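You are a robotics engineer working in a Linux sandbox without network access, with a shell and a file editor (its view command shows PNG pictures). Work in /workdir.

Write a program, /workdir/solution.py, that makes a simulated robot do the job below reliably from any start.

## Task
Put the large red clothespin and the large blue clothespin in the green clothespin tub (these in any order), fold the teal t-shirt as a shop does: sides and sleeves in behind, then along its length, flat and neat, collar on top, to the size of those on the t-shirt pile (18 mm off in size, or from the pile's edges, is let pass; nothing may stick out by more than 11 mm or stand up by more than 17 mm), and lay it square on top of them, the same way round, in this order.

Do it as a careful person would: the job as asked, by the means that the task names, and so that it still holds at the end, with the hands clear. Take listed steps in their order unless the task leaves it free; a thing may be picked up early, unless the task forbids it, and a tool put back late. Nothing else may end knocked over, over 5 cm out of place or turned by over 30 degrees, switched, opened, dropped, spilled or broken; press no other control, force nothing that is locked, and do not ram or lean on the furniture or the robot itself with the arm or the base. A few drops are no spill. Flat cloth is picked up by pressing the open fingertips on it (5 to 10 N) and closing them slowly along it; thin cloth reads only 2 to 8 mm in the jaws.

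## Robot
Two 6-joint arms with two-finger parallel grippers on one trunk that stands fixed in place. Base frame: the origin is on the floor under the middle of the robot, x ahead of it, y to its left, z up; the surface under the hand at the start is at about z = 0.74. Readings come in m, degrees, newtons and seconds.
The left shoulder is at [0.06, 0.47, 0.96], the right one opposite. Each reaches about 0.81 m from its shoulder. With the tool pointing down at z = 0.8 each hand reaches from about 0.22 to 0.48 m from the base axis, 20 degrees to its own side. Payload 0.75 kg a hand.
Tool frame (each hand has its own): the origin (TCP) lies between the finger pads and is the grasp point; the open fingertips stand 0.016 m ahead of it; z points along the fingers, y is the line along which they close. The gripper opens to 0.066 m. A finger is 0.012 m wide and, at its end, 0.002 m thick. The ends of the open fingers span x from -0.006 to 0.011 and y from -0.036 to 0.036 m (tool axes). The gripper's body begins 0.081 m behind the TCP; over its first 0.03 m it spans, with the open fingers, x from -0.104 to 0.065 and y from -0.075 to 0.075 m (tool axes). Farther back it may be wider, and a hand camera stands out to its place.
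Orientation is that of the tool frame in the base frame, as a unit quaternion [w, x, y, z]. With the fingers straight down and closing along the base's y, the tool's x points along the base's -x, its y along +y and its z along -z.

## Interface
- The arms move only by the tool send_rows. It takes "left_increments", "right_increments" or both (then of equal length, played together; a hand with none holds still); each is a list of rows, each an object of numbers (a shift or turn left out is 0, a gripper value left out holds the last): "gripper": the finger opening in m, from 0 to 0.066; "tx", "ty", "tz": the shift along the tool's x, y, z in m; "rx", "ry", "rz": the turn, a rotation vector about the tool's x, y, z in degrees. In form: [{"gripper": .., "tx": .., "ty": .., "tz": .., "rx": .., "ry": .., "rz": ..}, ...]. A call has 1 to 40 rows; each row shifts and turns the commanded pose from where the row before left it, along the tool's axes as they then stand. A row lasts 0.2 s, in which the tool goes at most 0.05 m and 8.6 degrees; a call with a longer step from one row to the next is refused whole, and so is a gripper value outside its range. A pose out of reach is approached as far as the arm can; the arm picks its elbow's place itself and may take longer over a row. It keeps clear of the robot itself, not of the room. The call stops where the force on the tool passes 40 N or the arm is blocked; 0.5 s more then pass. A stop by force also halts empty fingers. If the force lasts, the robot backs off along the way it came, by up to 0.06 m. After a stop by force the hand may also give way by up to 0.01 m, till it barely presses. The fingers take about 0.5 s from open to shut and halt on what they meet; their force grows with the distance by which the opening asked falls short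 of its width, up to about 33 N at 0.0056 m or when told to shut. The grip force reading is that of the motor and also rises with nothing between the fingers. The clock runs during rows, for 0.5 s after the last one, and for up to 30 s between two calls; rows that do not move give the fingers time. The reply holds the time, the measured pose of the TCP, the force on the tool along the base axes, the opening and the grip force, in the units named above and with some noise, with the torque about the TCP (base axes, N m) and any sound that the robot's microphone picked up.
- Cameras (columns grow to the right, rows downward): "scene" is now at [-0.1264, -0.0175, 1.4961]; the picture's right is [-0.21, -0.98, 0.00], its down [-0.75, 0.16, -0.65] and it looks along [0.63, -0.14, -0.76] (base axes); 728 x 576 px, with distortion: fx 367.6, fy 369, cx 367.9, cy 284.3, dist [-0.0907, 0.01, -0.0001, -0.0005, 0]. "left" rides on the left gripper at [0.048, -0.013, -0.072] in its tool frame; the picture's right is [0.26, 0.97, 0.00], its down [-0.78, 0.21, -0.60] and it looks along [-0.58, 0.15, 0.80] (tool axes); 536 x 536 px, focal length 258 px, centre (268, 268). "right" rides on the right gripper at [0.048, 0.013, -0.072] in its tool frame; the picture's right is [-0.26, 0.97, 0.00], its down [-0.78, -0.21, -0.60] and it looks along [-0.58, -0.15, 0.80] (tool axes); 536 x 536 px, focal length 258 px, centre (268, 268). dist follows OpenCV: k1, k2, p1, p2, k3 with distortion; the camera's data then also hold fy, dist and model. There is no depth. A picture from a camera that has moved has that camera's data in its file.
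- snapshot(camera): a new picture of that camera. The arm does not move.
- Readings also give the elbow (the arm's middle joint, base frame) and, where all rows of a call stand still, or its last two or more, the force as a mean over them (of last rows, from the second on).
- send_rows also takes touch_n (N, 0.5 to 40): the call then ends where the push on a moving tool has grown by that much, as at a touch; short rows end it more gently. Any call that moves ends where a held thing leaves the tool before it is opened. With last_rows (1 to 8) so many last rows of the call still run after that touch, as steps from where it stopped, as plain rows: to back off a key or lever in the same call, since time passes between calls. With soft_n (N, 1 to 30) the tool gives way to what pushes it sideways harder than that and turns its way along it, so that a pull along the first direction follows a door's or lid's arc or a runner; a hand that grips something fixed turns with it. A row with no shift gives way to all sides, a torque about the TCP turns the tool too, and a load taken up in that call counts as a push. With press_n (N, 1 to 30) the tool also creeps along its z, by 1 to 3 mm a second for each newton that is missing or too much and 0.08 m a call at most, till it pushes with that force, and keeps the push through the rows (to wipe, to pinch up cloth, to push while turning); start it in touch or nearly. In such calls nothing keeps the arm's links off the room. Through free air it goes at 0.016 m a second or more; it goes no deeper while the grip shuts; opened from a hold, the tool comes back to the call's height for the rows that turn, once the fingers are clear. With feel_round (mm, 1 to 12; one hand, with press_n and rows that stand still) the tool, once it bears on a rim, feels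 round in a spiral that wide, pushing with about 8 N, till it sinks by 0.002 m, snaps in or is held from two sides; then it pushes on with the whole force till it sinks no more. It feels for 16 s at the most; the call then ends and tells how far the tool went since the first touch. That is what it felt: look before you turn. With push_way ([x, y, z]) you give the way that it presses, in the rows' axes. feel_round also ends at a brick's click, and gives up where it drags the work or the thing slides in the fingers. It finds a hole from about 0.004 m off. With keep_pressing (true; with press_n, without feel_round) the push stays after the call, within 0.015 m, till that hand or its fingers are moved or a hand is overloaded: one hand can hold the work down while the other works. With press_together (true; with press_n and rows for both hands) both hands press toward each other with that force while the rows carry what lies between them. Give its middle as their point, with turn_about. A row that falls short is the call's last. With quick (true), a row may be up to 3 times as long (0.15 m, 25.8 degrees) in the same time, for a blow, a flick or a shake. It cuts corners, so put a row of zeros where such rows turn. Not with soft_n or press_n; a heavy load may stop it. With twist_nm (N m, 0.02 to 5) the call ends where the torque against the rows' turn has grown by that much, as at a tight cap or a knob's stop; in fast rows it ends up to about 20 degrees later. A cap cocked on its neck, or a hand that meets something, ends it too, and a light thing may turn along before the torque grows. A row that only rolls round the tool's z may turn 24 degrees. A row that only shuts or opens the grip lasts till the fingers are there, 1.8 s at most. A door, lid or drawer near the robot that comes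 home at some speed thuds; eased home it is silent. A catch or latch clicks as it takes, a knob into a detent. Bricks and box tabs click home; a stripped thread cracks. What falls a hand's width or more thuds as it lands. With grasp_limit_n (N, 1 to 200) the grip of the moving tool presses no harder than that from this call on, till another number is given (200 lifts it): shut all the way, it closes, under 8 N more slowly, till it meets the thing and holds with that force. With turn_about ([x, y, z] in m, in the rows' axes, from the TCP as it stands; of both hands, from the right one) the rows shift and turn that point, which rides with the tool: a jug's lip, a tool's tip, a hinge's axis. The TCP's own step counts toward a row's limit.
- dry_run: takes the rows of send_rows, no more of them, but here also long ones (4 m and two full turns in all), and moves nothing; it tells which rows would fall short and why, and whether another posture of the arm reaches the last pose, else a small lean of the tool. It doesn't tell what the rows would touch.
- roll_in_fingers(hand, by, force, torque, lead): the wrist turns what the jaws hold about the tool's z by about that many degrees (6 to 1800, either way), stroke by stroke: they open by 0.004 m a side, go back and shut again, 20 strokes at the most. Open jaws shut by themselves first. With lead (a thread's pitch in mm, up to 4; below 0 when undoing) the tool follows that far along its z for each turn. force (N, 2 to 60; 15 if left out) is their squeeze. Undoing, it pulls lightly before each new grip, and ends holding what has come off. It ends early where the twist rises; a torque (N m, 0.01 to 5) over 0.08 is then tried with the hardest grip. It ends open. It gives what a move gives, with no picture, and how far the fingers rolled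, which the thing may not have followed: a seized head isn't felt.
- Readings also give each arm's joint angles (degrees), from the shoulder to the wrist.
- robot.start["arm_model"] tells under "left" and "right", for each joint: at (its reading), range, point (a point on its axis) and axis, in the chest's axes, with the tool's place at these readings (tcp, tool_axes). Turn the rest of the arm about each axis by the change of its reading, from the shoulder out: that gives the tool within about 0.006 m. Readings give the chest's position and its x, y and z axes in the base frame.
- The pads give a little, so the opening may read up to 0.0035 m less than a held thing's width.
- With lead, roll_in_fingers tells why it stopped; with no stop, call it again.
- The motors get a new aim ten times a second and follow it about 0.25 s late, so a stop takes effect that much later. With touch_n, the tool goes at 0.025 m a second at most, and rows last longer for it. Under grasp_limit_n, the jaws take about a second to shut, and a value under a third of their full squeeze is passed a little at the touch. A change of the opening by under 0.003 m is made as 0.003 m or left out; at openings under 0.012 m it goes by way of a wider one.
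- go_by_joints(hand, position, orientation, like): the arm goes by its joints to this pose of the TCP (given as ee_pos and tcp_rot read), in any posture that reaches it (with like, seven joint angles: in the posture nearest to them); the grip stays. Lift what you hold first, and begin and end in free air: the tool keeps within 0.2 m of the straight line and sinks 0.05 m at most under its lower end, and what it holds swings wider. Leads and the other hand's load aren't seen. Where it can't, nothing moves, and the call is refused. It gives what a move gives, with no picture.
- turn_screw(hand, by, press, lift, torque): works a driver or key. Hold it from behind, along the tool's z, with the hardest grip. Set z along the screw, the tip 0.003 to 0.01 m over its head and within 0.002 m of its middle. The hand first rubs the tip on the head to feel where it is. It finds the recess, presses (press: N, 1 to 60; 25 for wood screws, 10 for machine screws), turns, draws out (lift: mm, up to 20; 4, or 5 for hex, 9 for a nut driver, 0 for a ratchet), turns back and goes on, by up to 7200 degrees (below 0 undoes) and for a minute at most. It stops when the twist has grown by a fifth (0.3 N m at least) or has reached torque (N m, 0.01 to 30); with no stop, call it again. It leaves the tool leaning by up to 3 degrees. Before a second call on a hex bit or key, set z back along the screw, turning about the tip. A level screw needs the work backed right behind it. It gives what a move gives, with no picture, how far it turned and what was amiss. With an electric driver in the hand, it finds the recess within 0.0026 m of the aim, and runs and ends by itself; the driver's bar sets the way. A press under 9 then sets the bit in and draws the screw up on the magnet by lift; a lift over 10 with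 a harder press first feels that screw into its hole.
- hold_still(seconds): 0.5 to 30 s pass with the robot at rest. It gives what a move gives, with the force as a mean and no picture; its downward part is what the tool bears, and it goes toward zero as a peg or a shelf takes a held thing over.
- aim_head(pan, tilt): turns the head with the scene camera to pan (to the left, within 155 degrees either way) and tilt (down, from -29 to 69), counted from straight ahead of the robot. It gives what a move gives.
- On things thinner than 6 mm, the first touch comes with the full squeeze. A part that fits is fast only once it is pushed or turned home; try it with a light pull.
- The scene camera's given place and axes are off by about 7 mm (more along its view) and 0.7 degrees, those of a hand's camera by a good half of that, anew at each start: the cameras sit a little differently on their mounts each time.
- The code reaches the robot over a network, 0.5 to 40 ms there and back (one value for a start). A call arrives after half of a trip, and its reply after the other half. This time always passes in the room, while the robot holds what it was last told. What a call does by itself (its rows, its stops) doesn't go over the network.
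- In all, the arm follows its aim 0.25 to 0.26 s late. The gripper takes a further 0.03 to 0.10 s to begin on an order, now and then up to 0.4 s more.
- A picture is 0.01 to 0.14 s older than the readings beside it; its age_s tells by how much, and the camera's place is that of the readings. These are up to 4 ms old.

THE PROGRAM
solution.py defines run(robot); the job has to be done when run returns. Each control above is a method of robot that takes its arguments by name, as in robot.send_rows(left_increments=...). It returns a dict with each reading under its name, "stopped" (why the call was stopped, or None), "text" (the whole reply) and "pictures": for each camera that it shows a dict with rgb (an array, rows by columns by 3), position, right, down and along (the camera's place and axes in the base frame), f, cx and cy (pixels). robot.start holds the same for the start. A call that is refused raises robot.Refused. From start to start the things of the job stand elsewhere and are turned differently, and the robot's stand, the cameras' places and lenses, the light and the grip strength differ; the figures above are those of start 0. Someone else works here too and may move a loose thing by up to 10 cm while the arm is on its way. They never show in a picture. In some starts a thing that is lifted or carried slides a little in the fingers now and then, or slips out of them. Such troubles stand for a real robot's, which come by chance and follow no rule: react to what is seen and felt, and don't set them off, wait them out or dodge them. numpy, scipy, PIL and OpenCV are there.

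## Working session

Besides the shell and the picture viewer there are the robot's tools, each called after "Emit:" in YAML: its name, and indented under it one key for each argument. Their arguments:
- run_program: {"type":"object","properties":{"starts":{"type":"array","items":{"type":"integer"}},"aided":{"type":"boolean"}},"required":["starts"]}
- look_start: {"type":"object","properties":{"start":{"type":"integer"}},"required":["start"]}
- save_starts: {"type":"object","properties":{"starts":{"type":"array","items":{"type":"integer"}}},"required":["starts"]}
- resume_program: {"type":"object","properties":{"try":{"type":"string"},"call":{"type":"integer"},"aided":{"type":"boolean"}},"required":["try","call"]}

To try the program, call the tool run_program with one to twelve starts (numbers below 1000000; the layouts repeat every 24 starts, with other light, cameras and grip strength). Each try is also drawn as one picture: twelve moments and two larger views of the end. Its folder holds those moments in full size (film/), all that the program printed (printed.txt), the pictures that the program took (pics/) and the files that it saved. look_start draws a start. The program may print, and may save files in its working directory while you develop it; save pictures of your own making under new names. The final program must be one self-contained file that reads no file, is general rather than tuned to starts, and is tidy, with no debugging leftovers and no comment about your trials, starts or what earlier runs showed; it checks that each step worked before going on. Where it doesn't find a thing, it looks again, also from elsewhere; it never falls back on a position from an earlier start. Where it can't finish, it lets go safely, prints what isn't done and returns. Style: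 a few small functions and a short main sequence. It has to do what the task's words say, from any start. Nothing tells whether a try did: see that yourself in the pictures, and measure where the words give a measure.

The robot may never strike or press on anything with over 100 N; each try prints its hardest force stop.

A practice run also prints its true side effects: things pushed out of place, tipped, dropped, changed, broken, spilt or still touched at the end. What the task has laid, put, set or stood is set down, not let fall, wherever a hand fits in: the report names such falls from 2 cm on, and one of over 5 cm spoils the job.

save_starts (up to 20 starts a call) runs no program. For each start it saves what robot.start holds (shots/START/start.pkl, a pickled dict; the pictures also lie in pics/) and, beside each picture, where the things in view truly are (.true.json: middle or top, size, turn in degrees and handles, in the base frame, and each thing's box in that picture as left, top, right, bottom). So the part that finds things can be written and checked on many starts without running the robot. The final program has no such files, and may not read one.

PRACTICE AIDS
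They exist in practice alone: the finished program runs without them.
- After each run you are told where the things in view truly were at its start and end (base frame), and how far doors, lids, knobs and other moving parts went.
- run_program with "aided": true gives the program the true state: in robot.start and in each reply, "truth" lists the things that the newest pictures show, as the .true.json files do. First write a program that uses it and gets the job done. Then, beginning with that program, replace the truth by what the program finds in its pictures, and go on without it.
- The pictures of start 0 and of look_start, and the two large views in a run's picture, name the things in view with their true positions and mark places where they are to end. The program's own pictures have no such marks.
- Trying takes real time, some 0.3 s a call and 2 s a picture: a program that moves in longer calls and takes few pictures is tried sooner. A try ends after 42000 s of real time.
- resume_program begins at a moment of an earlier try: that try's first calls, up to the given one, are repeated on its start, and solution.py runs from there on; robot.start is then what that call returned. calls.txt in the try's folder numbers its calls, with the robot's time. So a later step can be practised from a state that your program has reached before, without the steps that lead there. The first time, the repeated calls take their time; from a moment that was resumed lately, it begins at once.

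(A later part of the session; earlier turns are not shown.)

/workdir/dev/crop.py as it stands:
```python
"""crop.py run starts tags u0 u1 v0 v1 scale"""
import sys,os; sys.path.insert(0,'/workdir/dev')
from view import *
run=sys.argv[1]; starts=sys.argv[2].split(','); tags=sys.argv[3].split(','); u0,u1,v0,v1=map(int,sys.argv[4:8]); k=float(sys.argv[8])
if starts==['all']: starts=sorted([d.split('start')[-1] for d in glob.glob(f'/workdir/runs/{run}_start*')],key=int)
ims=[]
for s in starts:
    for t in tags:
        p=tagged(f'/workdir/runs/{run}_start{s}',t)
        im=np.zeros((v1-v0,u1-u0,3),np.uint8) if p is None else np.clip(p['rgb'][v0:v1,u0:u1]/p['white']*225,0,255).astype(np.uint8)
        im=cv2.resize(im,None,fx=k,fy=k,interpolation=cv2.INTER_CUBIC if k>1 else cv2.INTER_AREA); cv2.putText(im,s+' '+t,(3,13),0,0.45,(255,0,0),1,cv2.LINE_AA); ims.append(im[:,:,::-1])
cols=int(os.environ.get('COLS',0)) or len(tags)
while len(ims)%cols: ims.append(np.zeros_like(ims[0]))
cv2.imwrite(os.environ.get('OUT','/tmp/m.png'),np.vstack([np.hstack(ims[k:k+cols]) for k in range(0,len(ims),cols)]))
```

View /tmp/m.png

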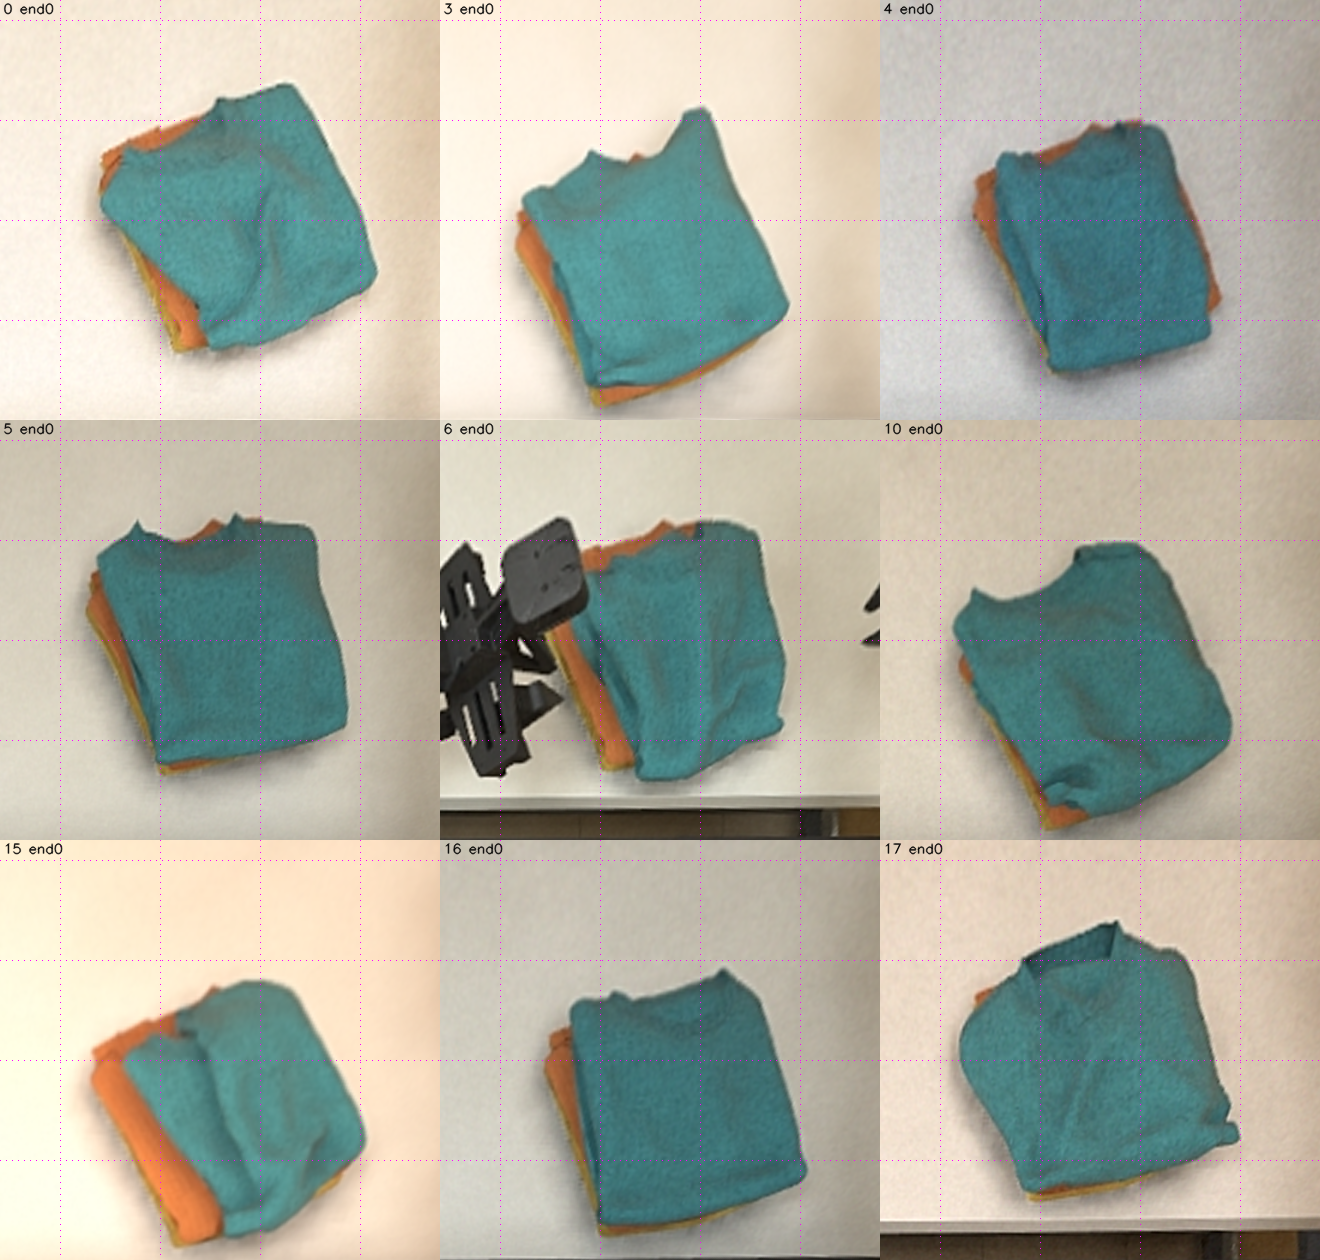

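```bash
cd /workdir && COLS=3 python3 dev/view.py 023 0,3,4,5,6,7,10,15,16,17 foldontopile0 0.2 0.6 -0.2 0.42 0.0013 0.748; for s in 0 3 4 5 6 7 10 15 16 17; do echo "== $s"; grep -h 'r=' runs/023_start$s/log.txt | grep -v '!!' | tail -1 | cut -c1-40;  awk '/>> take_middle/{f=1} /snap scene end0/{f=0} f' runs/023_start$s/log.txt | grep -v '!!' | grep -E '^#[0-9]+ t=' | cut -c1-150; done
```

```text
== 0
#116 t=253.4 r=2046 l [0.334 0.496 0.992
#91 t=186.9 r=1149 r [0.318 0.101 0.784] [16 19  5] err=[0 1 2] F=[-1.6, -8.4, 2.3] w=0.0626
#93 t=189.4 r=1196 r [0.335 0.11  0.76 ] [16 23  7] err=[ 1  7 11] F=[2.9, 8.1, 6.6] w=0.007
#94 t=190.9 r=1233 r [0.329 0.104 0.764] [11 49  9] err=[2 2 0] F=[2.1, 3.9, 1.6] w=0.007
#95 t=196.2 r=1352 l [0.462 0.126 0.785] [-169  -14   -3] err=[ 1 -2  3] F=[-4.2, 3.1, 2.7] w=0.0623
#97 t=198.2 r=1405 l [0.451 0.118 0.763] [-169  -13   -4] err=[ 7 -7 15] F=[-5.1, 4.5, 13.0] w=0.0078
#98 t=205.6 r=1584 l [ 0.507 -0.153  1.052] [-102   47  -60] err=[ 4  1 -6] F=[-7.0, 16.0, -0.7] w=0.006
#98 t=205.6 r=1584 r [ 0.56  -0.281  1.062] [110 -11  45] err=[-2  3 -4] F=[-17.5, -1.3, -4.2] w=0.0068
#99 t=211.2 r=1744 l [ 0.298 -0.256  0.818] [-72  24 -60] err=[11  6 19] F=[0.6, -0.9, 3.1] w=0.0054
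#99 t=211.2 r=1744 r [ 0.337 -0.37   0.821] [118   4  33] err=[7 7 8] F=[2.6, 0.5, 3.1] w=0.0068
#100 t=211.9 r=1766 l [ 0.298 -0.256  0.818] [-72  24 -60] err=[0 0 0] F=[-0.9, 1.0, 3.8] w=0.0054
#100 t=211.9 r=1766 r [ 0.336 -0.371  0.821] [118   4  33] err=[-1 -1 -1] F=[2.0, 0.4, 0.9] w=0.0068
#101 t=218.9 r=1928 l [ 0.284 -0.224  0.815] [-71  23 -58] err=[ -2   3 -25] F=[3.0, -6.1, -10.3] w=0.0236
#101 t=218.9 r=1928 r [ 0.326 -0.388  0.851] [118   3  33] err=[-9  1 -7] F=[-1.5, 1.1, -6.0] w=0.0239
#102 t=223.5 r=1944 l [0.33  0.497 0.99 ] [ 0 -1 -1] err=[  0  -3 -10] F=[-6.1, -1.0, -1.8] w=0.0236
#102 t=223.5 r=1944 r [ 0.326 -0.5    0.991] [ 0 -2  0] err=[-5  0 -9] F=[-0.5, -0.3, -4.7] w=0.0239
== 3
#191 t=411.2 r=2983 l [0.332 0.495 0.985
#113 t=239.6 r=2275 r [0.325 0.124 0.786] [18 27 11] err=[-2 -1  1] F=[-4.3, -15.4, 3.2] w=0.0624
#115 t=241.9 r=2310 r [0.346 0.135 0.764] [22 29 16] err=[ 1  5 15] F=[-2.6, -4.9, 7.9] w=0.0071
#116 t=243.2 r=2338 r [0.34  0.131 0.769] [10 48 15] err=[0 2 5] F=[-0.1, 1.8, 2.1] w=0.0069
#117 t=248.4 r=2414 l [0.459 0.166 0.779] [-166  -14   -3] err=[-4  8 -4] F=[-5.7, 3.0, 0.7] w=0.0616
#119 t=250.9 r=2445 l [0.446 0.151 0.758] [-167  -13   -4] err=[ 1  3 10] F=[-6.8, 5.8, 17.5] w=0.0085
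#120 t=257.9 r=2535 l [ 0.442 -0.132  1.048] [-73  32 -46] err=[ -3   2 -15] F=[-4.7, 9.5, -1.2] w=0.0071
#120 t=257.9 r=2535 r [ 0.499 -0.248  1.064] [114 -20  41] err=[-3  2 -2] F=[-10.6, -0.9, -3.7] w=0.0064
#121 t=262.1 r=2594 l [ 0.239 -0.221  0.812] [-71  28 -37] err=[17 17  1] F=[-2.5, 15.7, 4.2] w=0.0071
#121 t=262.1 r=2594 r [ 0.28  -0.343  0.825] [119   6  29] err=[10  6 11] F=[5.1, 0.4, -2.6] w=0.0064
#122 t=262.9 r=2607 l [ 0.239 -0.221  0.812] [-71  28 -37] err=[0 0 0] F=[-1.1, 14.9, 3.3] w=0.0071
#122 t=262.9 r=2607 r [ 0.28  -0.343  0.825] [119   6  29] err=[0 0 0] F=[4.9, 0.3, -1.3] w=0.0064
#123 t=274.2 r=2780 l [ 0.222 -0.201  0.829] [-72  28 -37] err=[ -2   0 -14] F=[2.6, -16.7, -3.3] w=0.0241
#123 t=274.2 r=2780 r [ 0.271 -0.359  0.86 ] [119   5  29] err=[-6  1 -3] F=[-0.3, 0.1, -5.7] w=0.0245
#124 t=278.3 r=2789 l [0.327 0.496 0.987] [ 0 -1 -2] err=[ -3  -4 -13] F=[-5.4, -2.5, -2.6] w=0.0241
#124 t=278.3 r=2789 r [ 0.325 -0.498  0.998] [0 0 0] err=[-5  2 -2] F=[-4.9, 0.1, -3.7] w=0.0245
== 4
#123 t=274.4 r=2403 l [0.33  0.493 0.993
#90 t=178.7 r=1234 r [0.325 0.098 0.765] [19 20  5] err=[ -2 -11 -18] F=[-5.3, -14.1, 3.3] w=0.061
#92 t=180.9 r=1289 r [0.334 0.115 0.758] [19 25  8] err=[5 0 9] F=[-2.6, -6.2, 13.9] w=0.0062
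#93 t=182.0 r=1317 r [0.328 0.103 0.761] [19 23  6] err=[ -1 -13 -29] F=[5.1, 15.1, -0.3] w=0.0622
#94 t=184.1 r=1366 r [0.334 0.116 0.758] [19 25  8] err=[ 4  1 12] F=[-3.9, -11.1, 15.4] w=0.0078
#95 t=185.4 r=1401 r [0.328 0.106 0.756] [13 48 10] err=[ 5 -8 -8] F=[2.8, 8.6, 2.5] w=0.0074
#96 t=190.7 r=1517 l [0.444 0.145 0.767] [-166  -17   -2] err=[ -8   7 -15] F=[5.5, -2.6, 5.3] w=0.0598
#98 t=192.7 r=1570 l [0.446 0.131 0.765] [-166  -14   -4] err=[ 4 -1 17] F=[1.0, 0.4, 29.1] w=0.0102
#99 t=199.9 r=1773 l [ 0.482 -0.143  1.023] [-77  31 -53] err=[  3   0 -38] F=[-10.7, 14.7, -3.6] w=0.0062
#99 t=199.9 r=1773 r [ 0.539 -0.268  1.056] [113 -17  41] err=[  4   5 -10] F=[-19.6, -2.3, -5.7] w=0.007
#100 t=204.1 r=1885 l [ 0.287 -0.222  0.814] [-72  29 -39] err=[35 19  4] F=[0.6, 15.2, 7.4] w=0.0062
#100 t=204.1 r=1885 r [ 0.316 -0.363  0.825] [118   4  30] err=[13  3 11] F=[5.4, 1.8, -3.5] w=0.0069
#101 t=204.8 r=1906 l [ 0.287 -0.222  0.814] [-72  29 -39] err=[0 0 0] F=[-0.4, 13.7, 7.3] w=0.0062
#101 t=204.8 r=1906 r [ 0.316 -0.364  0.824] [118   4  30] err=[ 0  0 -1] F=[7.3, 1.1, -4.5] w=0.0069
#102 t=221.4 r=2245 l [ 0.256 -0.2    0.819] [-73  28 -38] err=[-15   1 -25] F=[3.0, -16.4, -4.1] w=0.0245
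#102 t=221.4 r=2245 r [ 0.306 -0.382  0.858] [118   3  30] err=[-7 -1 -4] F=[-2.2, 0.4, -5.4] w=0.024
#103 t=225.5 r=2262 l [0.32  0.49  0.991] [-1 -1 -1] err=[-10 -10  -9] F=[-5.0, -0.6, -2.6] w=0.0245
#103 t=225.5 r=2262 r [ 0.324 -0.5    0.997] [ 0 -1  0] err=[-7  0 -3] F=[-6.1, 1.2, -3.5] w=0.024
== 5
#147 t=322.4 r=2964 l [0.336 0.499 1.   
#115 t=240.4 r=2382 r [0.314 0.106 0.785] [16 22  6] err=[-2  0  2] F=[-3.7, -13.8, 2.4] w=0.0627
#117 t=243.0 r=2420 r [0.32  0.116 0.763] [16 23  8] err=[-2  7 14] F=[-1.2, -1.1, 9.2] w=0.0075
#118 t=244.4 r=2443 r [0.315 0.11  0.768] [11 49 10] err=[0 2 4] F=[1.3, 3.3, 1.9] w=0.007
#119 t=249.8 r=2502 l [0.469 0.138 0.785] [-168  -14   -2] err=[4 2 3] F=[-3.3, 2.3, 2.6] w=0.0623
#121 t=251.9 r=2533 l [0.462 0.132 0.758] [-169  -13   -3] err=[ 7 -1 10] F=[-1.8, 1.1, 8.6] w=0.0062
#122 t=253.1 r=2549 l [0.456 0.136 0.777] [-168  -14   -2] err=[  0   4 -11] F=[8.5, -5.6, -4.1] w=0.0623
#123 t=255.1 r=2575 l [0.461 0.131 0.758] [-168  -13   -3] err=[ 6 -2 12] F=[-4.7, 3.9, 11.8] w=0.0066
#124 t=262.1 r=2670 l [ 0.495 -0.132  1.052] [-66  31 -59] err=[-4 -2 -9] F=[-12.0, 11.5, -2.6] w=0.0062
#124 t=262.1 r=2670 r [ 0.556 -0.278  1.065] [110 -10  45] err=[-5  5 -1] F=[-6.3, 1.1, -0.5] w=0.0068
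#125 t=266.8 r=2756 l [ 0.289 -0.221  0.813] [-75  30 -38] err=[20  6  2] F=[-1.8, 16.7, 8.7] w=0.0066
#125 t=266.8 r=2756 r [ 0.324 -0.367  0.816] [117   4  33] err=[-4  7  2] F=[-3.3, 0.6, 1.7] w=0.0068
#126 t=269.7 r=2811 l [ 0.262 -0.2    0.819] [-75  29 -37] err=[  8   5 -22] F=[3.8, -17.4, -5.1] w=0.024
#126 t=269.7 r=2811 r [ 0.317 -0.387  0.846] [116   3  33] err=[-8  5 -4] F=[-0.6, 1.1, -6.0] w=0.0238
#127 t=273.8 r=2818 l [0.33  0.497 1.   ] [0 0 0] err=[ 0 -3  0] F=[-5.7, -1.7, -3.3] w=0.024
#127 t=273.8 r=2818 r [ 0.325 -0.499  0.992] [ 0 -1  2] err=[-5  1 -8] F=[-0.6, -0.1, -4.5] w=0.0238
== 6
#209 t=405.8 r=3383 r [ 0.372 -0.22   0.
#175 t=344.3 r=2620 r [0.331 0.102 0.775] [18 24  7] err=[-3 -5 -8] F=[-4.6, -15.5, 1.6] w=0.066
#177 t=346.7 r=2658 r [0.36  0.123 0.765] [18 32 11] err=[ 2  9 15] F=[-2.3, -5.4, 12.2] w=0.0061
#178 t=347.8 r=2676 r [0.354 0.111 0.767] [18 30  8] err=[ -4  -3 -22] F=[5.8, 17.4, -5.5] w=0.066
#179 t=349.8 r=2712 r [0.361 0.124 0.765] [18 32 11] err=[ 3  9 19] F=[-2.0, -8.4, 13.2] w=0.0095
#180 t=350.9 r=2732 r [0.355 0.118 0.767] [13 49 12] err=[2 4 3] F=[1.2, 3.1, 5.4] w=0.0065
#181 t=356.0 r=2805 l [0.471 0.14  0.785] [-166  -13   -4] err=[5 3 3] F=[-10.0, 7.3, 2.6] w=0.0657
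#183 t=358.3 r=2844 l [0.454 0.127 0.762] [-167  -12   -5] err=[10 -3 14] F=[-2.2, 2.3, 11.1] w=0.0061
#184 t=359.4 r=2865 l [0.448 0.134 0.777] [-167  -14   -4] err=[  3   4 -11] F=[8.7, -5.8, -4.3] w=0.0657
#185 t=361.3 r=2907 l [0.454 0.123 0.762] [-167  -12   -5] err=[10 -7 17] F=[0.0, -1.9, 10.1] w=0.0072
#186 t=368.0 r=3030 l [ 0.499 -0.121  1.056] [-74  42 -67] err=[-20  56   3] F=[-5.0, 4.8, 5.8] w=0.0065
#186 t=368.0 r=3030 r [ 0.53  -0.224  1.057] [108 -11  44] err=[-21  49  -8] F=[-14.1, -1.8, -4.5] w=0.0061
#187 t=369.1 r=3049 l [ 0.5   -0.12   1.056] [-74  43 -67] err=[1 1 1] F=[-6.3, 6.6, 3.6] w=0.0065
#187 t=369.1 r=3049 r [ 0.53  -0.224  1.058] [109 -11  44] err=[0 0 0] F=[-12.8, -2.1, -4.4] w=0.0061
#188 t=370.9 r=3076 l [ 0.519 -0.146  1.032] [-71  49 -71] err=[237 101 223] F=[-2.1, 12.8, 2.2] w=0.0065
#188 t=370.9 r=3076 r [ 0.547 -0.26   1.038] [110 -14  43] err=[233  92 225] F=[-15.3, -0.8, -3.3] w=0.0061
#189 t=372.0 r=3095 l [ 0.516 -0.156  1.019] [-72  48 -72] err=[235  91 209] F=[-2.8, 14.7, 2.9] w=0.0065
#189 t=372.0 r=3095 r [ 0.542 -0.266  1.008] [111 -13  42] err=[228  86 195] F=[14.7, 3.9, 1.1] w=0.0061
#190 t=374.2 r=3128 l [ 0.487 -0.172  0.974] [-74  41 -67] err=[206  75 165] F=[1.6, -4.1, -7.9] w=0.0065
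#190 t=374.2 r=3128 r [ 0.506 -0.286  0.975] [113  -7  41] err=[192  65 162] F=[11.4, 2.4, -0.3] w=0.0061
#191 t=378.2 r=3195 l [ 0.285 -0.25   0.835] [-86  22 -55] err=[ 4 -3 26] F=[-3.3, -1.2, -0.4] w=0.0065
#191 t=378.2 r=3195 r [ 0.319 -0.35   0.821] [114   8  32] err=[5 2 8] F=[-2.2, 2.2, 3.5] w=0.0061
#192 t=385.3 r=3305 l [ 0.271 -0.222  0.84 ] [-89  20 -54] err=[ 0 -2  5] F=[-0.5, -13.6, -6.8] w=0.0243
#192 t=385.3 r=3305 r [ 0.311 -0.368  0.85 ] [114   7  32] err=[ 0  2 -1] F=[2.1, 0.7, -4.8] w=0.0239
#193 t=386.2 r=3317 l [ 0.274 -0.219  0.884] [-87  21 -54] err=[ -56 -719 -116] F=[0.0, -7.6, -5.4] w=0.0243
#193 t=386.2 r=3317 r [ 0.309 -0.368  0.919] [114   6  32] err=[-21 132 -81] F=[0.2, 2.1, -4.4] w=0.0239
#194 t=387.6 r=3318 l [ 0.275 -0.114  0.906] [-76  19 -46] err=[ -55 -614  -94] F=[3.4, -11.0, -2.3] w=0.0243
#194 t=387.6 r=3318 r [ 0.311 -0.39   0.936] [94  5 26] err=[-19 110 -64] F=[0.0, 0.3, -5.0] w=0.0239
#195 t=388.3 r=3319 l [ 0.275 -0.113  0.906] [-76  19 -46] err=[0 0 0] F=[3.6, -11.2, -3.6] w=0.0243
#195 t=388.3 r=3319 r [ 0.31  -0.39   0.936] [94  5 26] err=[0 0 0] F=[0.8, 0.9, -4.9] w=0.0239
== 7
#97 t=177.0 r=1482 r [ 0.329 -0.5    1.0
== 10
#162 t=348.0 r=3100 l [0.328 0.496 0.99 
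#124 t=248.0 r=2203 r [0.309 0.126 0.79 ] [13 25  9] err=[3 4 5] F=[1.4, 2.5, 2.2] w=0.066
#126 t=250.0 r=2233 r [0.324 0.127 0.762] [18 25 12] err=[ 5  7 13] F=[2.1, 6.9, 5.8] w=0.0048
#127 t=251.2 r=2252 r [0.319 0.12  0.778] [18 24 10] err=[  0   0 -13] F=[5.5, 18.9, -4.2] w=0.066
#128 t=253.8 r=2291 r [0.325 0.128 0.762] [18 25 13] err=[ 6  8 16] F=[2.2, 5.5, 7.8] w=0.0068
#129 t=255.6 r=2327 r [0.318 0.122 0.767] [ 7 49 10] err=[5 2 3] F=[-0.2, -9.4, 4.0] w=0.0051
#130 t=260.9 r=2420 l [0.458 0.151 0.783] [-171  -14   -2] err=[3 4 1] F=[-2.7, 2.4, 3.1] w=0.0656
#132 t=263.1 r=2455 l [0.445 0.138 0.763] [-171  -12   -3] err=[10 -3 15] F=[-3.4, 2.4, 14.4] w=0.0051
#133 t=264.2 r=2470 l [0.439 0.149 0.776] [-171  -14   -1] err=[  4   7 -12] F=[10.6, -7.6, -3.6] w=0.066
#134 t=266.4 r=2499 l [0.445 0.138 0.763] [-171  -12   -3] err=[10 -4 17] F=[0.6, -1.6, 18.3] w=0.0061
#135 t=267.5 r=2515 l [0.439 0.148 0.774] [-171  -15   -1] err=[  4   6 -14] F=[7.6, -5.8, -4.4] w=0.066
#136 t=269.8 r=2549 l [0.447 0.137 0.762] [-171  -12   -3] err=[12 -5 20] F=[-5.0, 4.5, 19.3] w=0.0065
#137 t=276.8 r=2658 l [ 0.438 -0.124  1.054] [-64  25 -48] err=[ -1   3 -10] F=[-10.1, 12.7, -3.9] w=0.0048
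#137 t=276.8 r=2658 r [ 0.506 -0.256  1.063] [116 -21  41] err=[ 2  0 -3] F=[-13.8, -1.0, -5.2] w=0.0041
#138 t=281.1 r=2736 l [ 0.246 -0.224  0.816] [-68  28 -38] err=[29 15  5] F=[-2.2, 14.5, 5.0] w=0.0048
#138 t=281.1 r=2736 r [ 0.29  -0.354  0.825] [120   6  29] err=[14 10 11] F=[3.2, -0.2, 1.3] w=0.0041
#139 t=281.8 r=2752 l [ 0.246 -0.224  0.816] [-68  28 -38] err=[ 0 -1  0] F=[0.4, 5.8, 3.0] w=0.0048
#139 t=281.8 r=2752 r [ 0.29  -0.354  0.825] [120   6  29] err=[0 0 0] F=[3.0, 0.8, 2.1] w=0.0041
#140 t=293.4 r=2934 l [ 0.239 -0.2    0.827] [-68  29 -36] err=[  8   4 -20] F=[6.1, -17.5, -6.2] w=0.0231
#140 t=293.4 r=2934 r [ 0.279 -0.368  0.856] [120   5  29] err=[-8  2 -7] F=[-1.9, 2.1, -5.7] w=0.0245
#141 t=297.6 r=2949 l [0.327 0.493 0.989] [-1 -1 -2] err=[ -3  -7 -11] F=[-6.8, -1.8, -3.5] w=0.0241
#141 t=297.6 r=2949 r [ 0.324 -0.498  0.995] [ 1 -1  0] err=[-6  2 -5] F=[-4.8, 0.9, -3.9] w=0.0245
== 15
#110 t=238.6 r=2137 l [0.333 0.496 0.985
#85 t=170.1 r=1151 r [0.323 0.111 0.786] [17 25  7] err=[1 0 3] F=[-4.4, -15.0, 2.8] w=0.066
#87 t=172.2 r=1181 r [0.352 0.122 0.76 ] [22 28 12] err=[ 4  4 10] F=[0.3, -0.3, 6.7] w=0.0068
#88 t=173.3 r=1208 r [0.346 0.12  0.772] [12 49 11] err=[4 3 8] F=[1.0, -0.1, 2.8] w=0.0068
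#89 t=178.7 r=1324 l [0.456 0.141 0.785] [-167  -13   -3] err=[5 1 3] F=[1.1, -0.7, 2.2] w=0.0638
#91 t=180.7 r=1386 l [0.431 0.126 0.764] [-167  -12   -4] err=[13 -6 16] F=[2.6, -0.5, 16.2] w=0.0118
#92 t=187.9 r=1575 l [ 0.457 -0.165  1.048] [-69  32 -58] err=[  2  -2 -13] F=[-9.8, 13.7, -2.1] w=0.0068
#92 t=187.9 r=1575 r [ 0.5   -0.252  1.061] [115 -20  41] err=[ 1  1 -5] F=[-4.4, -0.1, -2.0] w=0.0065
#93 t=192.4 r=1713 l [ 0.263 -0.263  0.816] [-69  22 -56] err=[24 19 16] F=[-0.5, 0.3, 2.5] w=0.0068
#93 t=192.4 r=1713 r [ 0.286 -0.348  0.827] [119   6  31] err=[17  8 13] F=[5.7, -1.6, -2.7] w=0.0065
#94 t=193.2 r=1737 l [ 0.263 -0.263  0.815] [-68  21 -56] err=[-1  0 -1] F=[-0.6, 2.7, 3.1] w=0.0068
#94 t=193.2 r=1737 r [ 0.286 -0.348  0.827] [119   6  31] err=[0 0 0] F=[6.2, -1.5, -2.4] w=0.0065
#95 t=204.9 r=2025 l [ 0.253 -0.232  0.817] [-68  21 -55] err=[  1   2 -23] F=[1.1, -10.6, -9.5] w=0.0232
#95 t=204.9 r=2025 r [ 0.275 -0.363  0.86 ] [120   5  30] err=[-8  2 -3] F=[-0.2, 2.0, -5.0] w=0.0243
#96 t=209.4 r=2041 l [0.33  0.495 0.986] [-1 -1 -2] err=[  0  -5 -14] F=[-5.6, -0.8, -2.9] w=0.0236
#96 t=209.4 r=2041 r [ 0.323 -0.497  0.998] [1 0 0] err=[-7  3 -2] F=[-5.7, 1.4, -3.8] w=0.0243
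== 16
#112 t=237.8 r=1875 l [0.327 0.499 0.998
#85 t=168.2 r=1097 r [0.317 0.104 0.782] [17 19  5] err=[ 0 -1 -1] F=[-6.4, -16.4, 2.8] w=0.0629
#87 t=170.9 r=1144 r [0.337 0.113 0.765] [16 26  8] err=[ 5  6 15] F=[-0.9, -1.1, 9.4] w=0.0078
#88 t=172.2 r=1176 r [0.329 0.109 0.769] [11 49 10] err=[2 3 5] F=[1.2, 2.0, 3.2] w=0.0075
#89 t=177.6 r=1295 l [0.465 0.133 0.786] [-168  -13   -3] err=[ 2 -1  4] F=[1.2, 0.1, 1.7] w=0.0615
#91 t=179.7 r=1358 l [0.452 0.129 0.758] [-168  -13   -4] err=[ 3 -5  9] F=[-1.5, -0.1, 8.8] w=0.0075
#92 t=186.7 r=1540 l [ 0.451 -0.158  1.057] [-82  31 -58] err=[-5 -3 -4] F=[-8.4, 11.9, -2.2] w=0.007
#92 t=186.7 r=1540 r [ 0.505 -0.282  1.064] [111 -17  43] err=[-6 11 -2] F=[-14.4, 2.6, -4.0] w=0.007
#93 t=191.2 r=1677 l [ 0.241 -0.241  0.818] [-78  21 -43] err=[14  1  7] F=[-0.5, 12.7, 5.3] w=0.0072
#93 t=191.2 r=1677 r [ 0.273 -0.368  0.816] [114   8  27] err=[1 6 2] F=[3.8, 1.6, -3.0] w=0.007
#94 t=192.9 r=1731 l [ 0.223 -0.216  0.824] [-79  20 -42] err=[  6   3 -18] F=[3.1, -16.0, -4.2] w=0.0235
#94 t=192.9 r=1731 r [ 0.263 -0.384  0.849] [114   7  27] err=[-4  6 -3] F=[-1.2, 2.2, -6.0] w=0.0241
#95 t=197.4 r=1758 l [0.323 0.498 0.997] [ 1  0 -1] err=[-7 -2 -3] F=[-5.6, -1.7, -3.1] w=0.0235
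#95 t=197.4 r=1758 r [ 0.326 -0.496  0.996] [ 1 -1  1] err=[-4  4 -4] F=[-5.9, 1.5, -3.6] w=0.0241
== 17
#199 t=430.2 r=3627 l [0.331 0.5   1.   
#162 t=332.8 r=2952 r [0.304 0.105 0.782] [15 22  5] err=[-4 -1 -1] F=[-1.3, -3.8, 3.1] w=0.0629
#164 t=334.9 r=2987 r [0.32  0.111 0.759] [14 24  7] err=[ 4  4 10] F=[-0.5, -0.4, 9.0] w=0.0056
#165 t=336.1 r=3004 r [0.313 0.102 0.77 ] [15 22  4] err=[ -3  -5 -19] F=[5.7, 18.3, -4.7] w=0.062
#166 t=338.0 r=3036 r [0.32  0.11  0.759] [14 24  6] err=[ 4  3 13] F=[-3.1, -7.3, 11.2] w=0.0071
#167 t=339.9 r=3067 r [0.311 0.104 0.762] [10 49  7] err=[ 1 -3 -2] F=[-0.9, -7.7, 5.1] w=0.0043
#168 t=345.3 r=3132 l [0.472 0.134 0.794] [-170  -13   -3] err=[ 3  1 12] F=[1.3, -0.6, 2.9] w=0.0605
#170 t=347.3 r=3160 l [0.465 0.131 0.76 ] [-171  -13   -3] err=[ 4  0 11] F=[-5.5, 4.5, 4.9] w=0.0031
#171 t=348.5 r=3174 l [0.459 0.134 0.779] [-171  -15   -2] err=[-3  3 -9] F=[-0.2, 0.0, -4.3] w=0.062
#172 t=350.4 r=3199 l [0.466 0.129 0.76 ] [-171  -13   -3] err=[ 4 -2 14] F=[1.0, 0.1, 8.6] w=0.0043
#173 t=351.6 r=3218 l [0.461 0.133 0.785] [-171  -14   -2] err=[-1  2 -3] F=[12.6, -8.0, -3.1] w=0.062
#174 t=353.5 r=3253 l [0.466 0.129 0.759] [-171  -12   -3] err=[ 5 -2 17] F=[-0.8, 1.9, 10.7] w=0.0037
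#175 t=360.6 r=3347 l [ 0.49  -0.127  1.065] [-81  36 -56] err=[-4  5  4] F=[-10.1, 14.1, -3.2] w=0.0037
#175 t=360.6 r=3347 r [ 0.551 -0.296  1.061] [109 -13  44] err=[-1  2 -5] F=[-16.7, -0.7, -4.9] w=0.004
#176 t=365.0 r=3409 l [ 0.266 -0.207  0.817] [-78  26 -35] err=[5 4 5] F=[-1.2, 8.2, 3.6] w=0.0037
#176 t=365.0 r=3409 r [ 0.316 -0.368  0.818] [112   8  29] err=[4 2 4] F=[1.1, 1.7, 1.0] w=0.0037
#177 t=371.8 r=3475 l [ 0.25  -0.188  0.831] [-79  26 -34] err=[  3   4 -13] F=[2.5, -16.4, -4.2] w=0.0236
#177 t=371.8 r=3475 r [ 0.304 -0.385  0.849] [112   6  29] err=[-3  3 -3] F=[-0.3, 0.7, -5.1] w=0.0236
#178 t=375.9 r=3478 l [0.324 0.5   1.001] [ 0  0 -1] err=[-6  0  1] F=[-5.7, -1.0, -2.5] w=0.0236
#178 t=375.9 r=3478 r [ 0.328 -0.497  0.997] [ 1 -1  1] err=[-2  3 -3] F=[-5.9, 0.9, -2.9] w=0.0236
```

View /tmp/m.png

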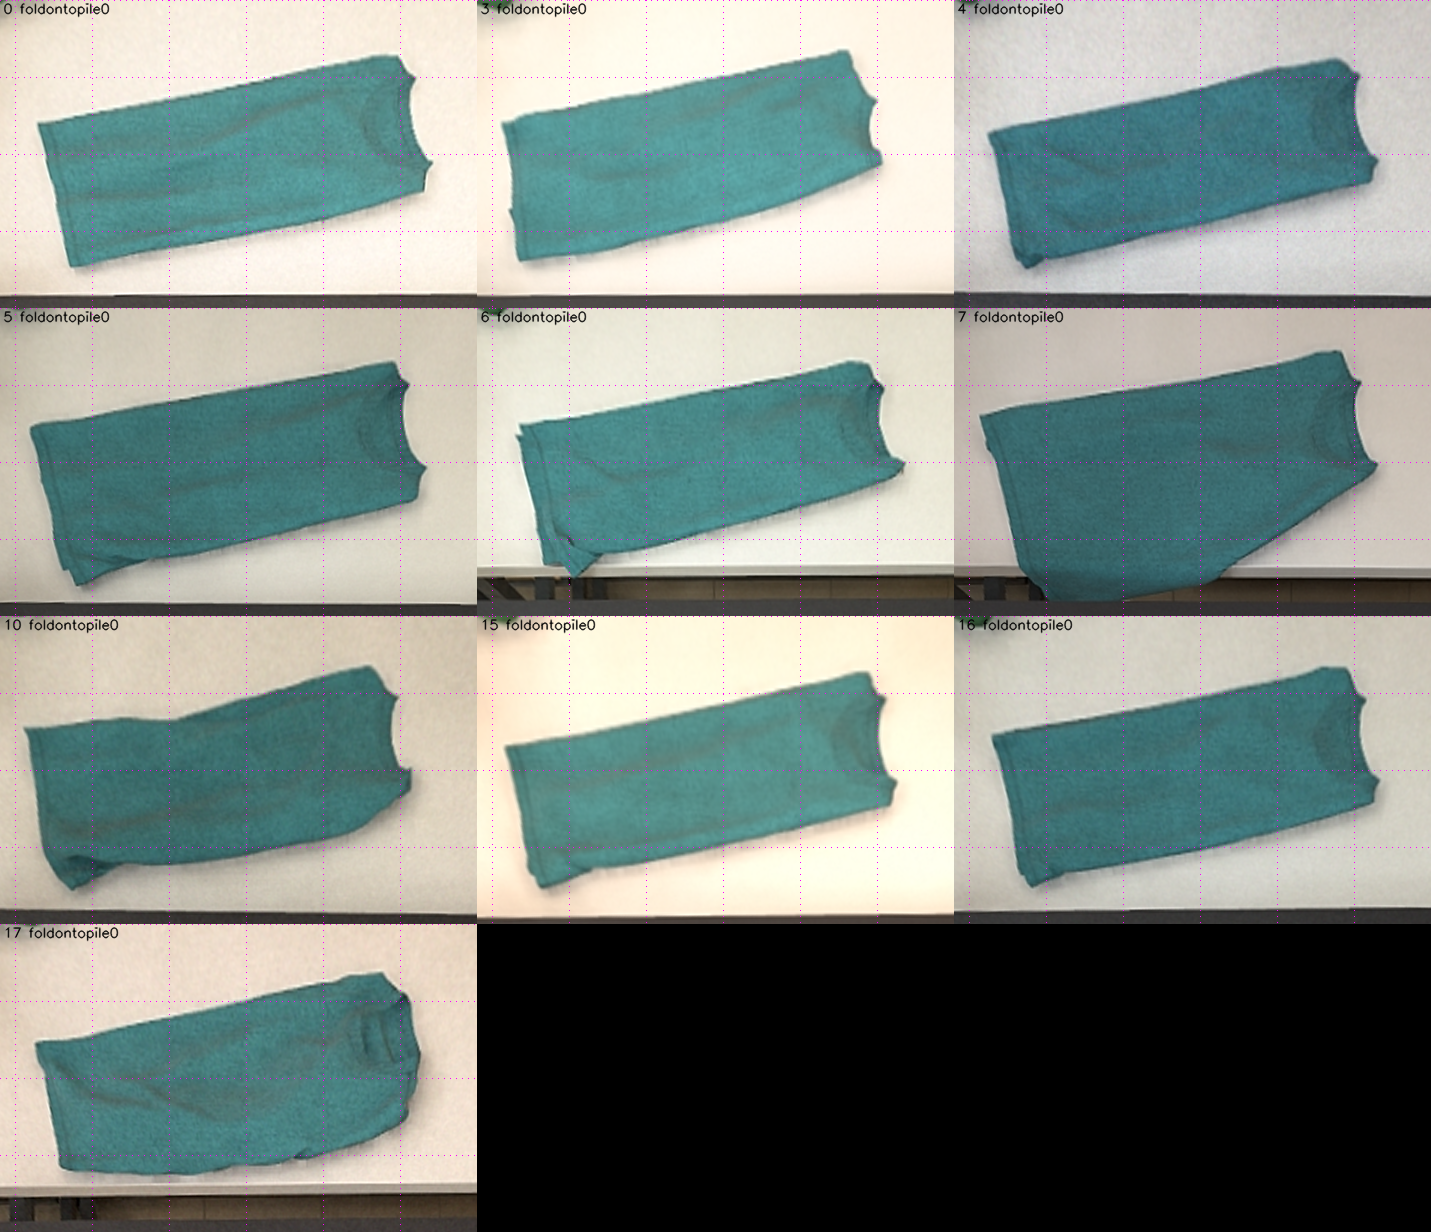

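```bash
cd /workdir && COLS=3 python3 dev/crop.py 023 0,3,4,5,10,15,16,17 side0 0 536 20 280 0.95; cp /tmp/m.png /tmp/m1.png; ls runs/014_start0 runs/018_start0 runs/019_start0 runs/020_start0 | tr '\n' ' '; for s in 0 3 4 5 6 7 10 15 16 17; do grep 'foldontopile0' runs/023_start$s/log.txt | cut -c1-230; grep 'front_rib' runs/023_start$s/log.txt | tr '\n' ' '; echo; done
```

```text
runs/014_start0: calls.txt film film.png log.txt pics printed.txt solution.py tag_A.npz tag_Ahold.npz tag_Al.npz tag_Aprel.npz tag_Aprer.npz tag_Ar.npz tag_B.npz tag_Bhang.npz tag_Bl.npz tag_Bprel.npz tag_Bprer.npz tag_Br.npz tag_H.npz tag_Hapex.npz tag_Hl.npz tag_Hprel.npz tag_Hprer.npz tag_Hr.npz tag_R.npz tag_Thang.npz tag_Tl.npz tag_Tlaid.npz tag_Tlaidl.npz tag_Tlaidr.npz tag_Tprel.npz tag_Tprer.npz tag_Tr.npz tag_end.npz tag_endr.npz tag_flat.npz tag_hang.npz tag_hangb.npz tag_heap.npz tag_lay1.npz tag_p0.npz tag_p1.npz tag_pack.npz tag_start.npz tag_stretch.npz  runs/018_start0: calls.txt film film.png log.txt pics printed.txt solution.py tag_R.npz tag_Sl.npz tag_Sprel.npz tag_Sprer.npz tag_Sr.npz tag_Z0.npz tag_Z0l.npz tag_Z0prel.npz tag_Z0prer.npz tag_Z0r.npz tag_Z1.npz tag_Z2.npz tag_back.npz tag_end.npz tag_endr.npz tag_flat.npz tag_hang.npz tag_hang0.npz tag_hang1.npz tag_hangb.npz tag_heap.npz tag_laid0.npz tag_laid1.npz tag_lay1.npz tag_mid0.npz tag_mid1.npz tag_p0.npz tag_p1.npz tag_start.npz tag_stretch.npz tag_strip.npz tag_up.npz  runs/019_start0: calls.txt film film.png log.txt pics printed.txt solution.py tag_M1.npz tag_M2.npz tag_M3.npz tag_Ml.npz tag_Mprel.npz tag_Mprer.npz tag_Mr.npz tag_R.npz tag_Sl.npz tag_Sprel.npz tag_Sprer.npz tag_Sr.npz tag_Z0l.npz tag_Z0prel.npz tag_Z0prer.npz tag_Z0r.npz tag_end.npz tag_endr.npz tag_flat.npz tag_hang.npz tag_hang0.npz tag_hangb.npz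 tag_hangr.npz tag_heap.npz tag_laid0.npz tag_lay1.npz tag_p0.npz tag_p1.npz tag_pack.npz tag_start.npz tag_stretch.npz tag_strip.npz tag_up.npz  runs/020_start0: calls.txt film film.png log.txt pics printed.txt solution.py tag_Mhang.npz tag_Ml0.npz tag_Mprel.npz tag_Mprer.npz tag_Mr0.npz tag_Mr1.npz tag_Mr2.npz tag_Mup.npz tag_R.npz tag_Z0l.npz tag_Z0prel.npz tag_Z0prer.npz tag_Z0r.npz tag_end.npz tag_endr.npz tag_flat.npz tag_hang.npz tag_hangb.npz tag_heap.npz tag_laid0.npz tag_lay1.npz tag_over0.npz tag_p0.npz tag_p1.npz tag_start.npz tag_stretch.npz tag_strip.npz #78 snap scene foldontopile0 own=[[0.381, 0.357, 0.742], [0.32, 0.341, 0.741], [0.467, 0.018, 0.741], [0.368, -0.023, 0.756]] neck=[0.442, -0.112, 0.742] open=0.5 top=0.765  [-0.004  0.002  0.   ]
<< front_rib 0.08 
#106 snap scene foldontopile0 own=[[0.318, 0.373, 0.742], [0.365, 0.357, 0.742], [0.382, -0.031, 0.749], [0.376, 0.04, 0.741]] neck=[0.415, -0.093, 0.747] open=0.48 top=0.769  [0.012 0.001 0.   ]
<< front_rib 0.038 
#81 snap scene foldontopile0 own=[[0.351, 0.354, 0.742], [0.31, 0.345, 0.741], [0.484, 0.011, 0.747], [0.364, -0.034, 0.745]] neck=[0.447, -0.105, 0.742] open=0.46 top=0.766  [-0.01  -0.008  0.   ]
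<< front_rib 0.088 
#106 snap scene foldontopile0 own=[[0.378, 0.36, 0.742], [0.291, 0.339, 0.741], [0.458, 0.018, 0.741], [0.346, -0.021, 0.75]] neck=[0.446, -0.106, 0.742] open=0.51 top=0.766  [-0.004 -0.009  0.   ]
<< front_rib 0.091 
#165 snap scene foldontopile0 own=[[0.373, 0.36, 0.742], [0.287, 0.327, 0.742], [0.419, 0.018, 0.741], [0.359, -0.02, 0.749]] neck=[0.438, -0.108, 0.745] open=0.47 top=0.767  [0.008 0.006 0.   ]
<< front_rib 0.021 << front_rib 0.09 
#93 snap scene foldontopile0 own=[[0.41, 0.376, 0.742], [0.247, 0.317, 0.66], [0.389, 0.075, 0.744], [0.366, -0.017, 0.746]] neck=[0.446, -0.102, 0.742] open=0.58 top=0.764  [-0.002 -0.005  0.   ]
<< front_rib 0.1 
#117 snap scene foldontopile0 own=[[0.244, 0.325, 0.742], [0.426, 0.372, 0.744], [0.354, -0.022, 0.757], [0.435, 0.028, 0.741]] neck=[0.441, -0.089, 0.742] open=0.5 top=0.77  [0.013 0.009 0.   ]
<< front_rib 0.074 
#78 snap scene foldontopile0 own=[[0.357, 0.357, 0.742], [0.317, 0.351, 0.742], [0.487, 0.034, 0.741], [0.343, -0.028, 0.747]] neck=[0.434, -0.101, 0.742] open=0.47 top=0.762  [-0.004  0.002  0.   ]
<< front_rib 0.084 
#78 snap scene foldontopile0 own=[[0.394, 0.357, 0.742], [0.313, 0.342, 0.742], [0.47, 0.031, 0.746], [0.362, -0.033, 0.746]] neck=[0.437, -0.111, 0.742] open=0.51 top=0.765  [ 0.016 -0.004  0.   ]
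<< front_rib 0.095 
#152 snap scene foldontopile0 own=[[0.361, 0.333, 0.742], [0.338, 0.302, 0.743], [0.417, 0.029, 0.743], [0.372, -0.026, 0.757]] neck=[0.45, -0.118, 0.748] open=0.54 top=0.779  [-0.    -0.011  0.   ]
<< front_rib 0.095 
```

View /tmp/m1.png

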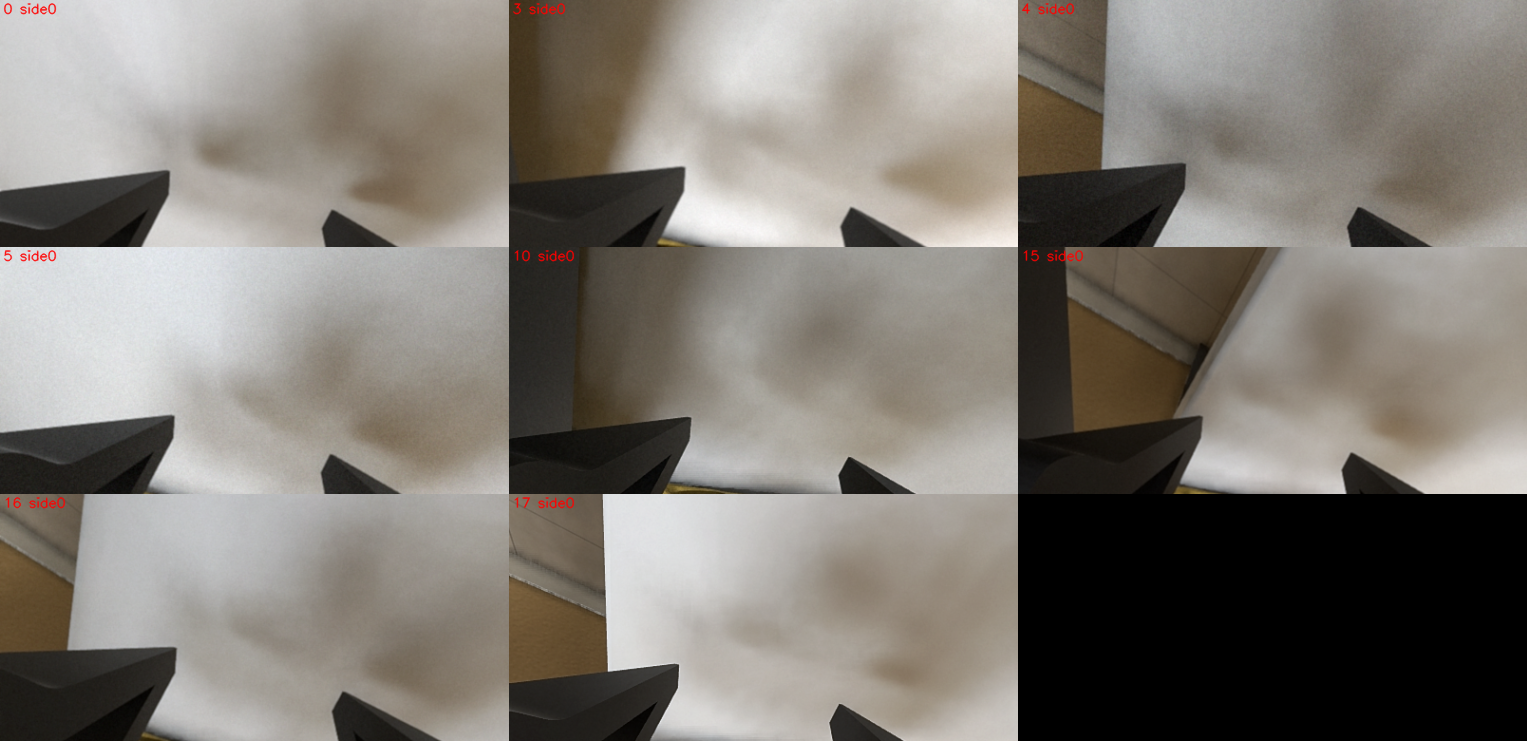

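```bash
cd /workdir && ls -d runs/014_*; COLS=7 python3 dev/view.py 014 0,1,3,4,5 R,A,B,@Hapex,pack,@Thang,end 0.2 0.8 -0.33 0.33 0.003; grep -n "def \|^    #" runs/014_start0/solution.py | tail -30
```

```text
runs/014_start0
runs/014_start1
runs/014_start10
runs/014_start15
runs/014_start16
runs/014_start17
runs/014_start23
runs/014_start3
runs/014_start4
runs/014_start5
runs/014_start6
runs/014_start7
168:def tip(C, way, depth=0.01):
172:def strip_frame(C, ang=0.0, lo=0.04, hi=0.19):
184:def pile_of(pic):
190:def park(A, hands=HANDS):
193:def mount_error(pic, pose, opening):
209:def patch(pic, centre, half, colour):
216:def offset(scene, near, point, colour):
226:def tips_at(pose, p):
229:def pinch(A, poses, opening=0.04, press=0.010, z=TABLE, over=0.07, tag=None, scene=None, thick=0.005):
242:def both(x, half, z, least=0, y=0.0, yaw=None):
245:def toward(p, q, d):
249:def clear_table(A, T):
265:def let_go(A, opening=0.03):
269:def open_by_sleeves(A, bite=0.04):
289:def open_by_hem(A, bite=0.04, y=0.0, end=0.69):
306:def ends(C, o, u, v, across):
310:def square(h, p, yaw):
314:def pair(mid, span, ang, z, yaws, least=0):
317:def turn_across(A, pic, near, y0):
332:def edge_line(C, ang, side, lo=0.04, hi=0.19):
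341:def collar(C, o, u, v):
347:def first_side(A, pic, near, y0, along):
364:def second_side(A, pic, var):
389:def hem_over(A, pic, var, ys):
401:    def leg(p, z, t, step=0.03):
411:def push_pile(A, c, yaw, goal, gyaw, tilt):
425:def see_pile(A, tag):
430:def transfer(A, pic, c, pyaw, var):
446:    def leg(p, z, a, t, step=0.03):
455:def run(robot):
```

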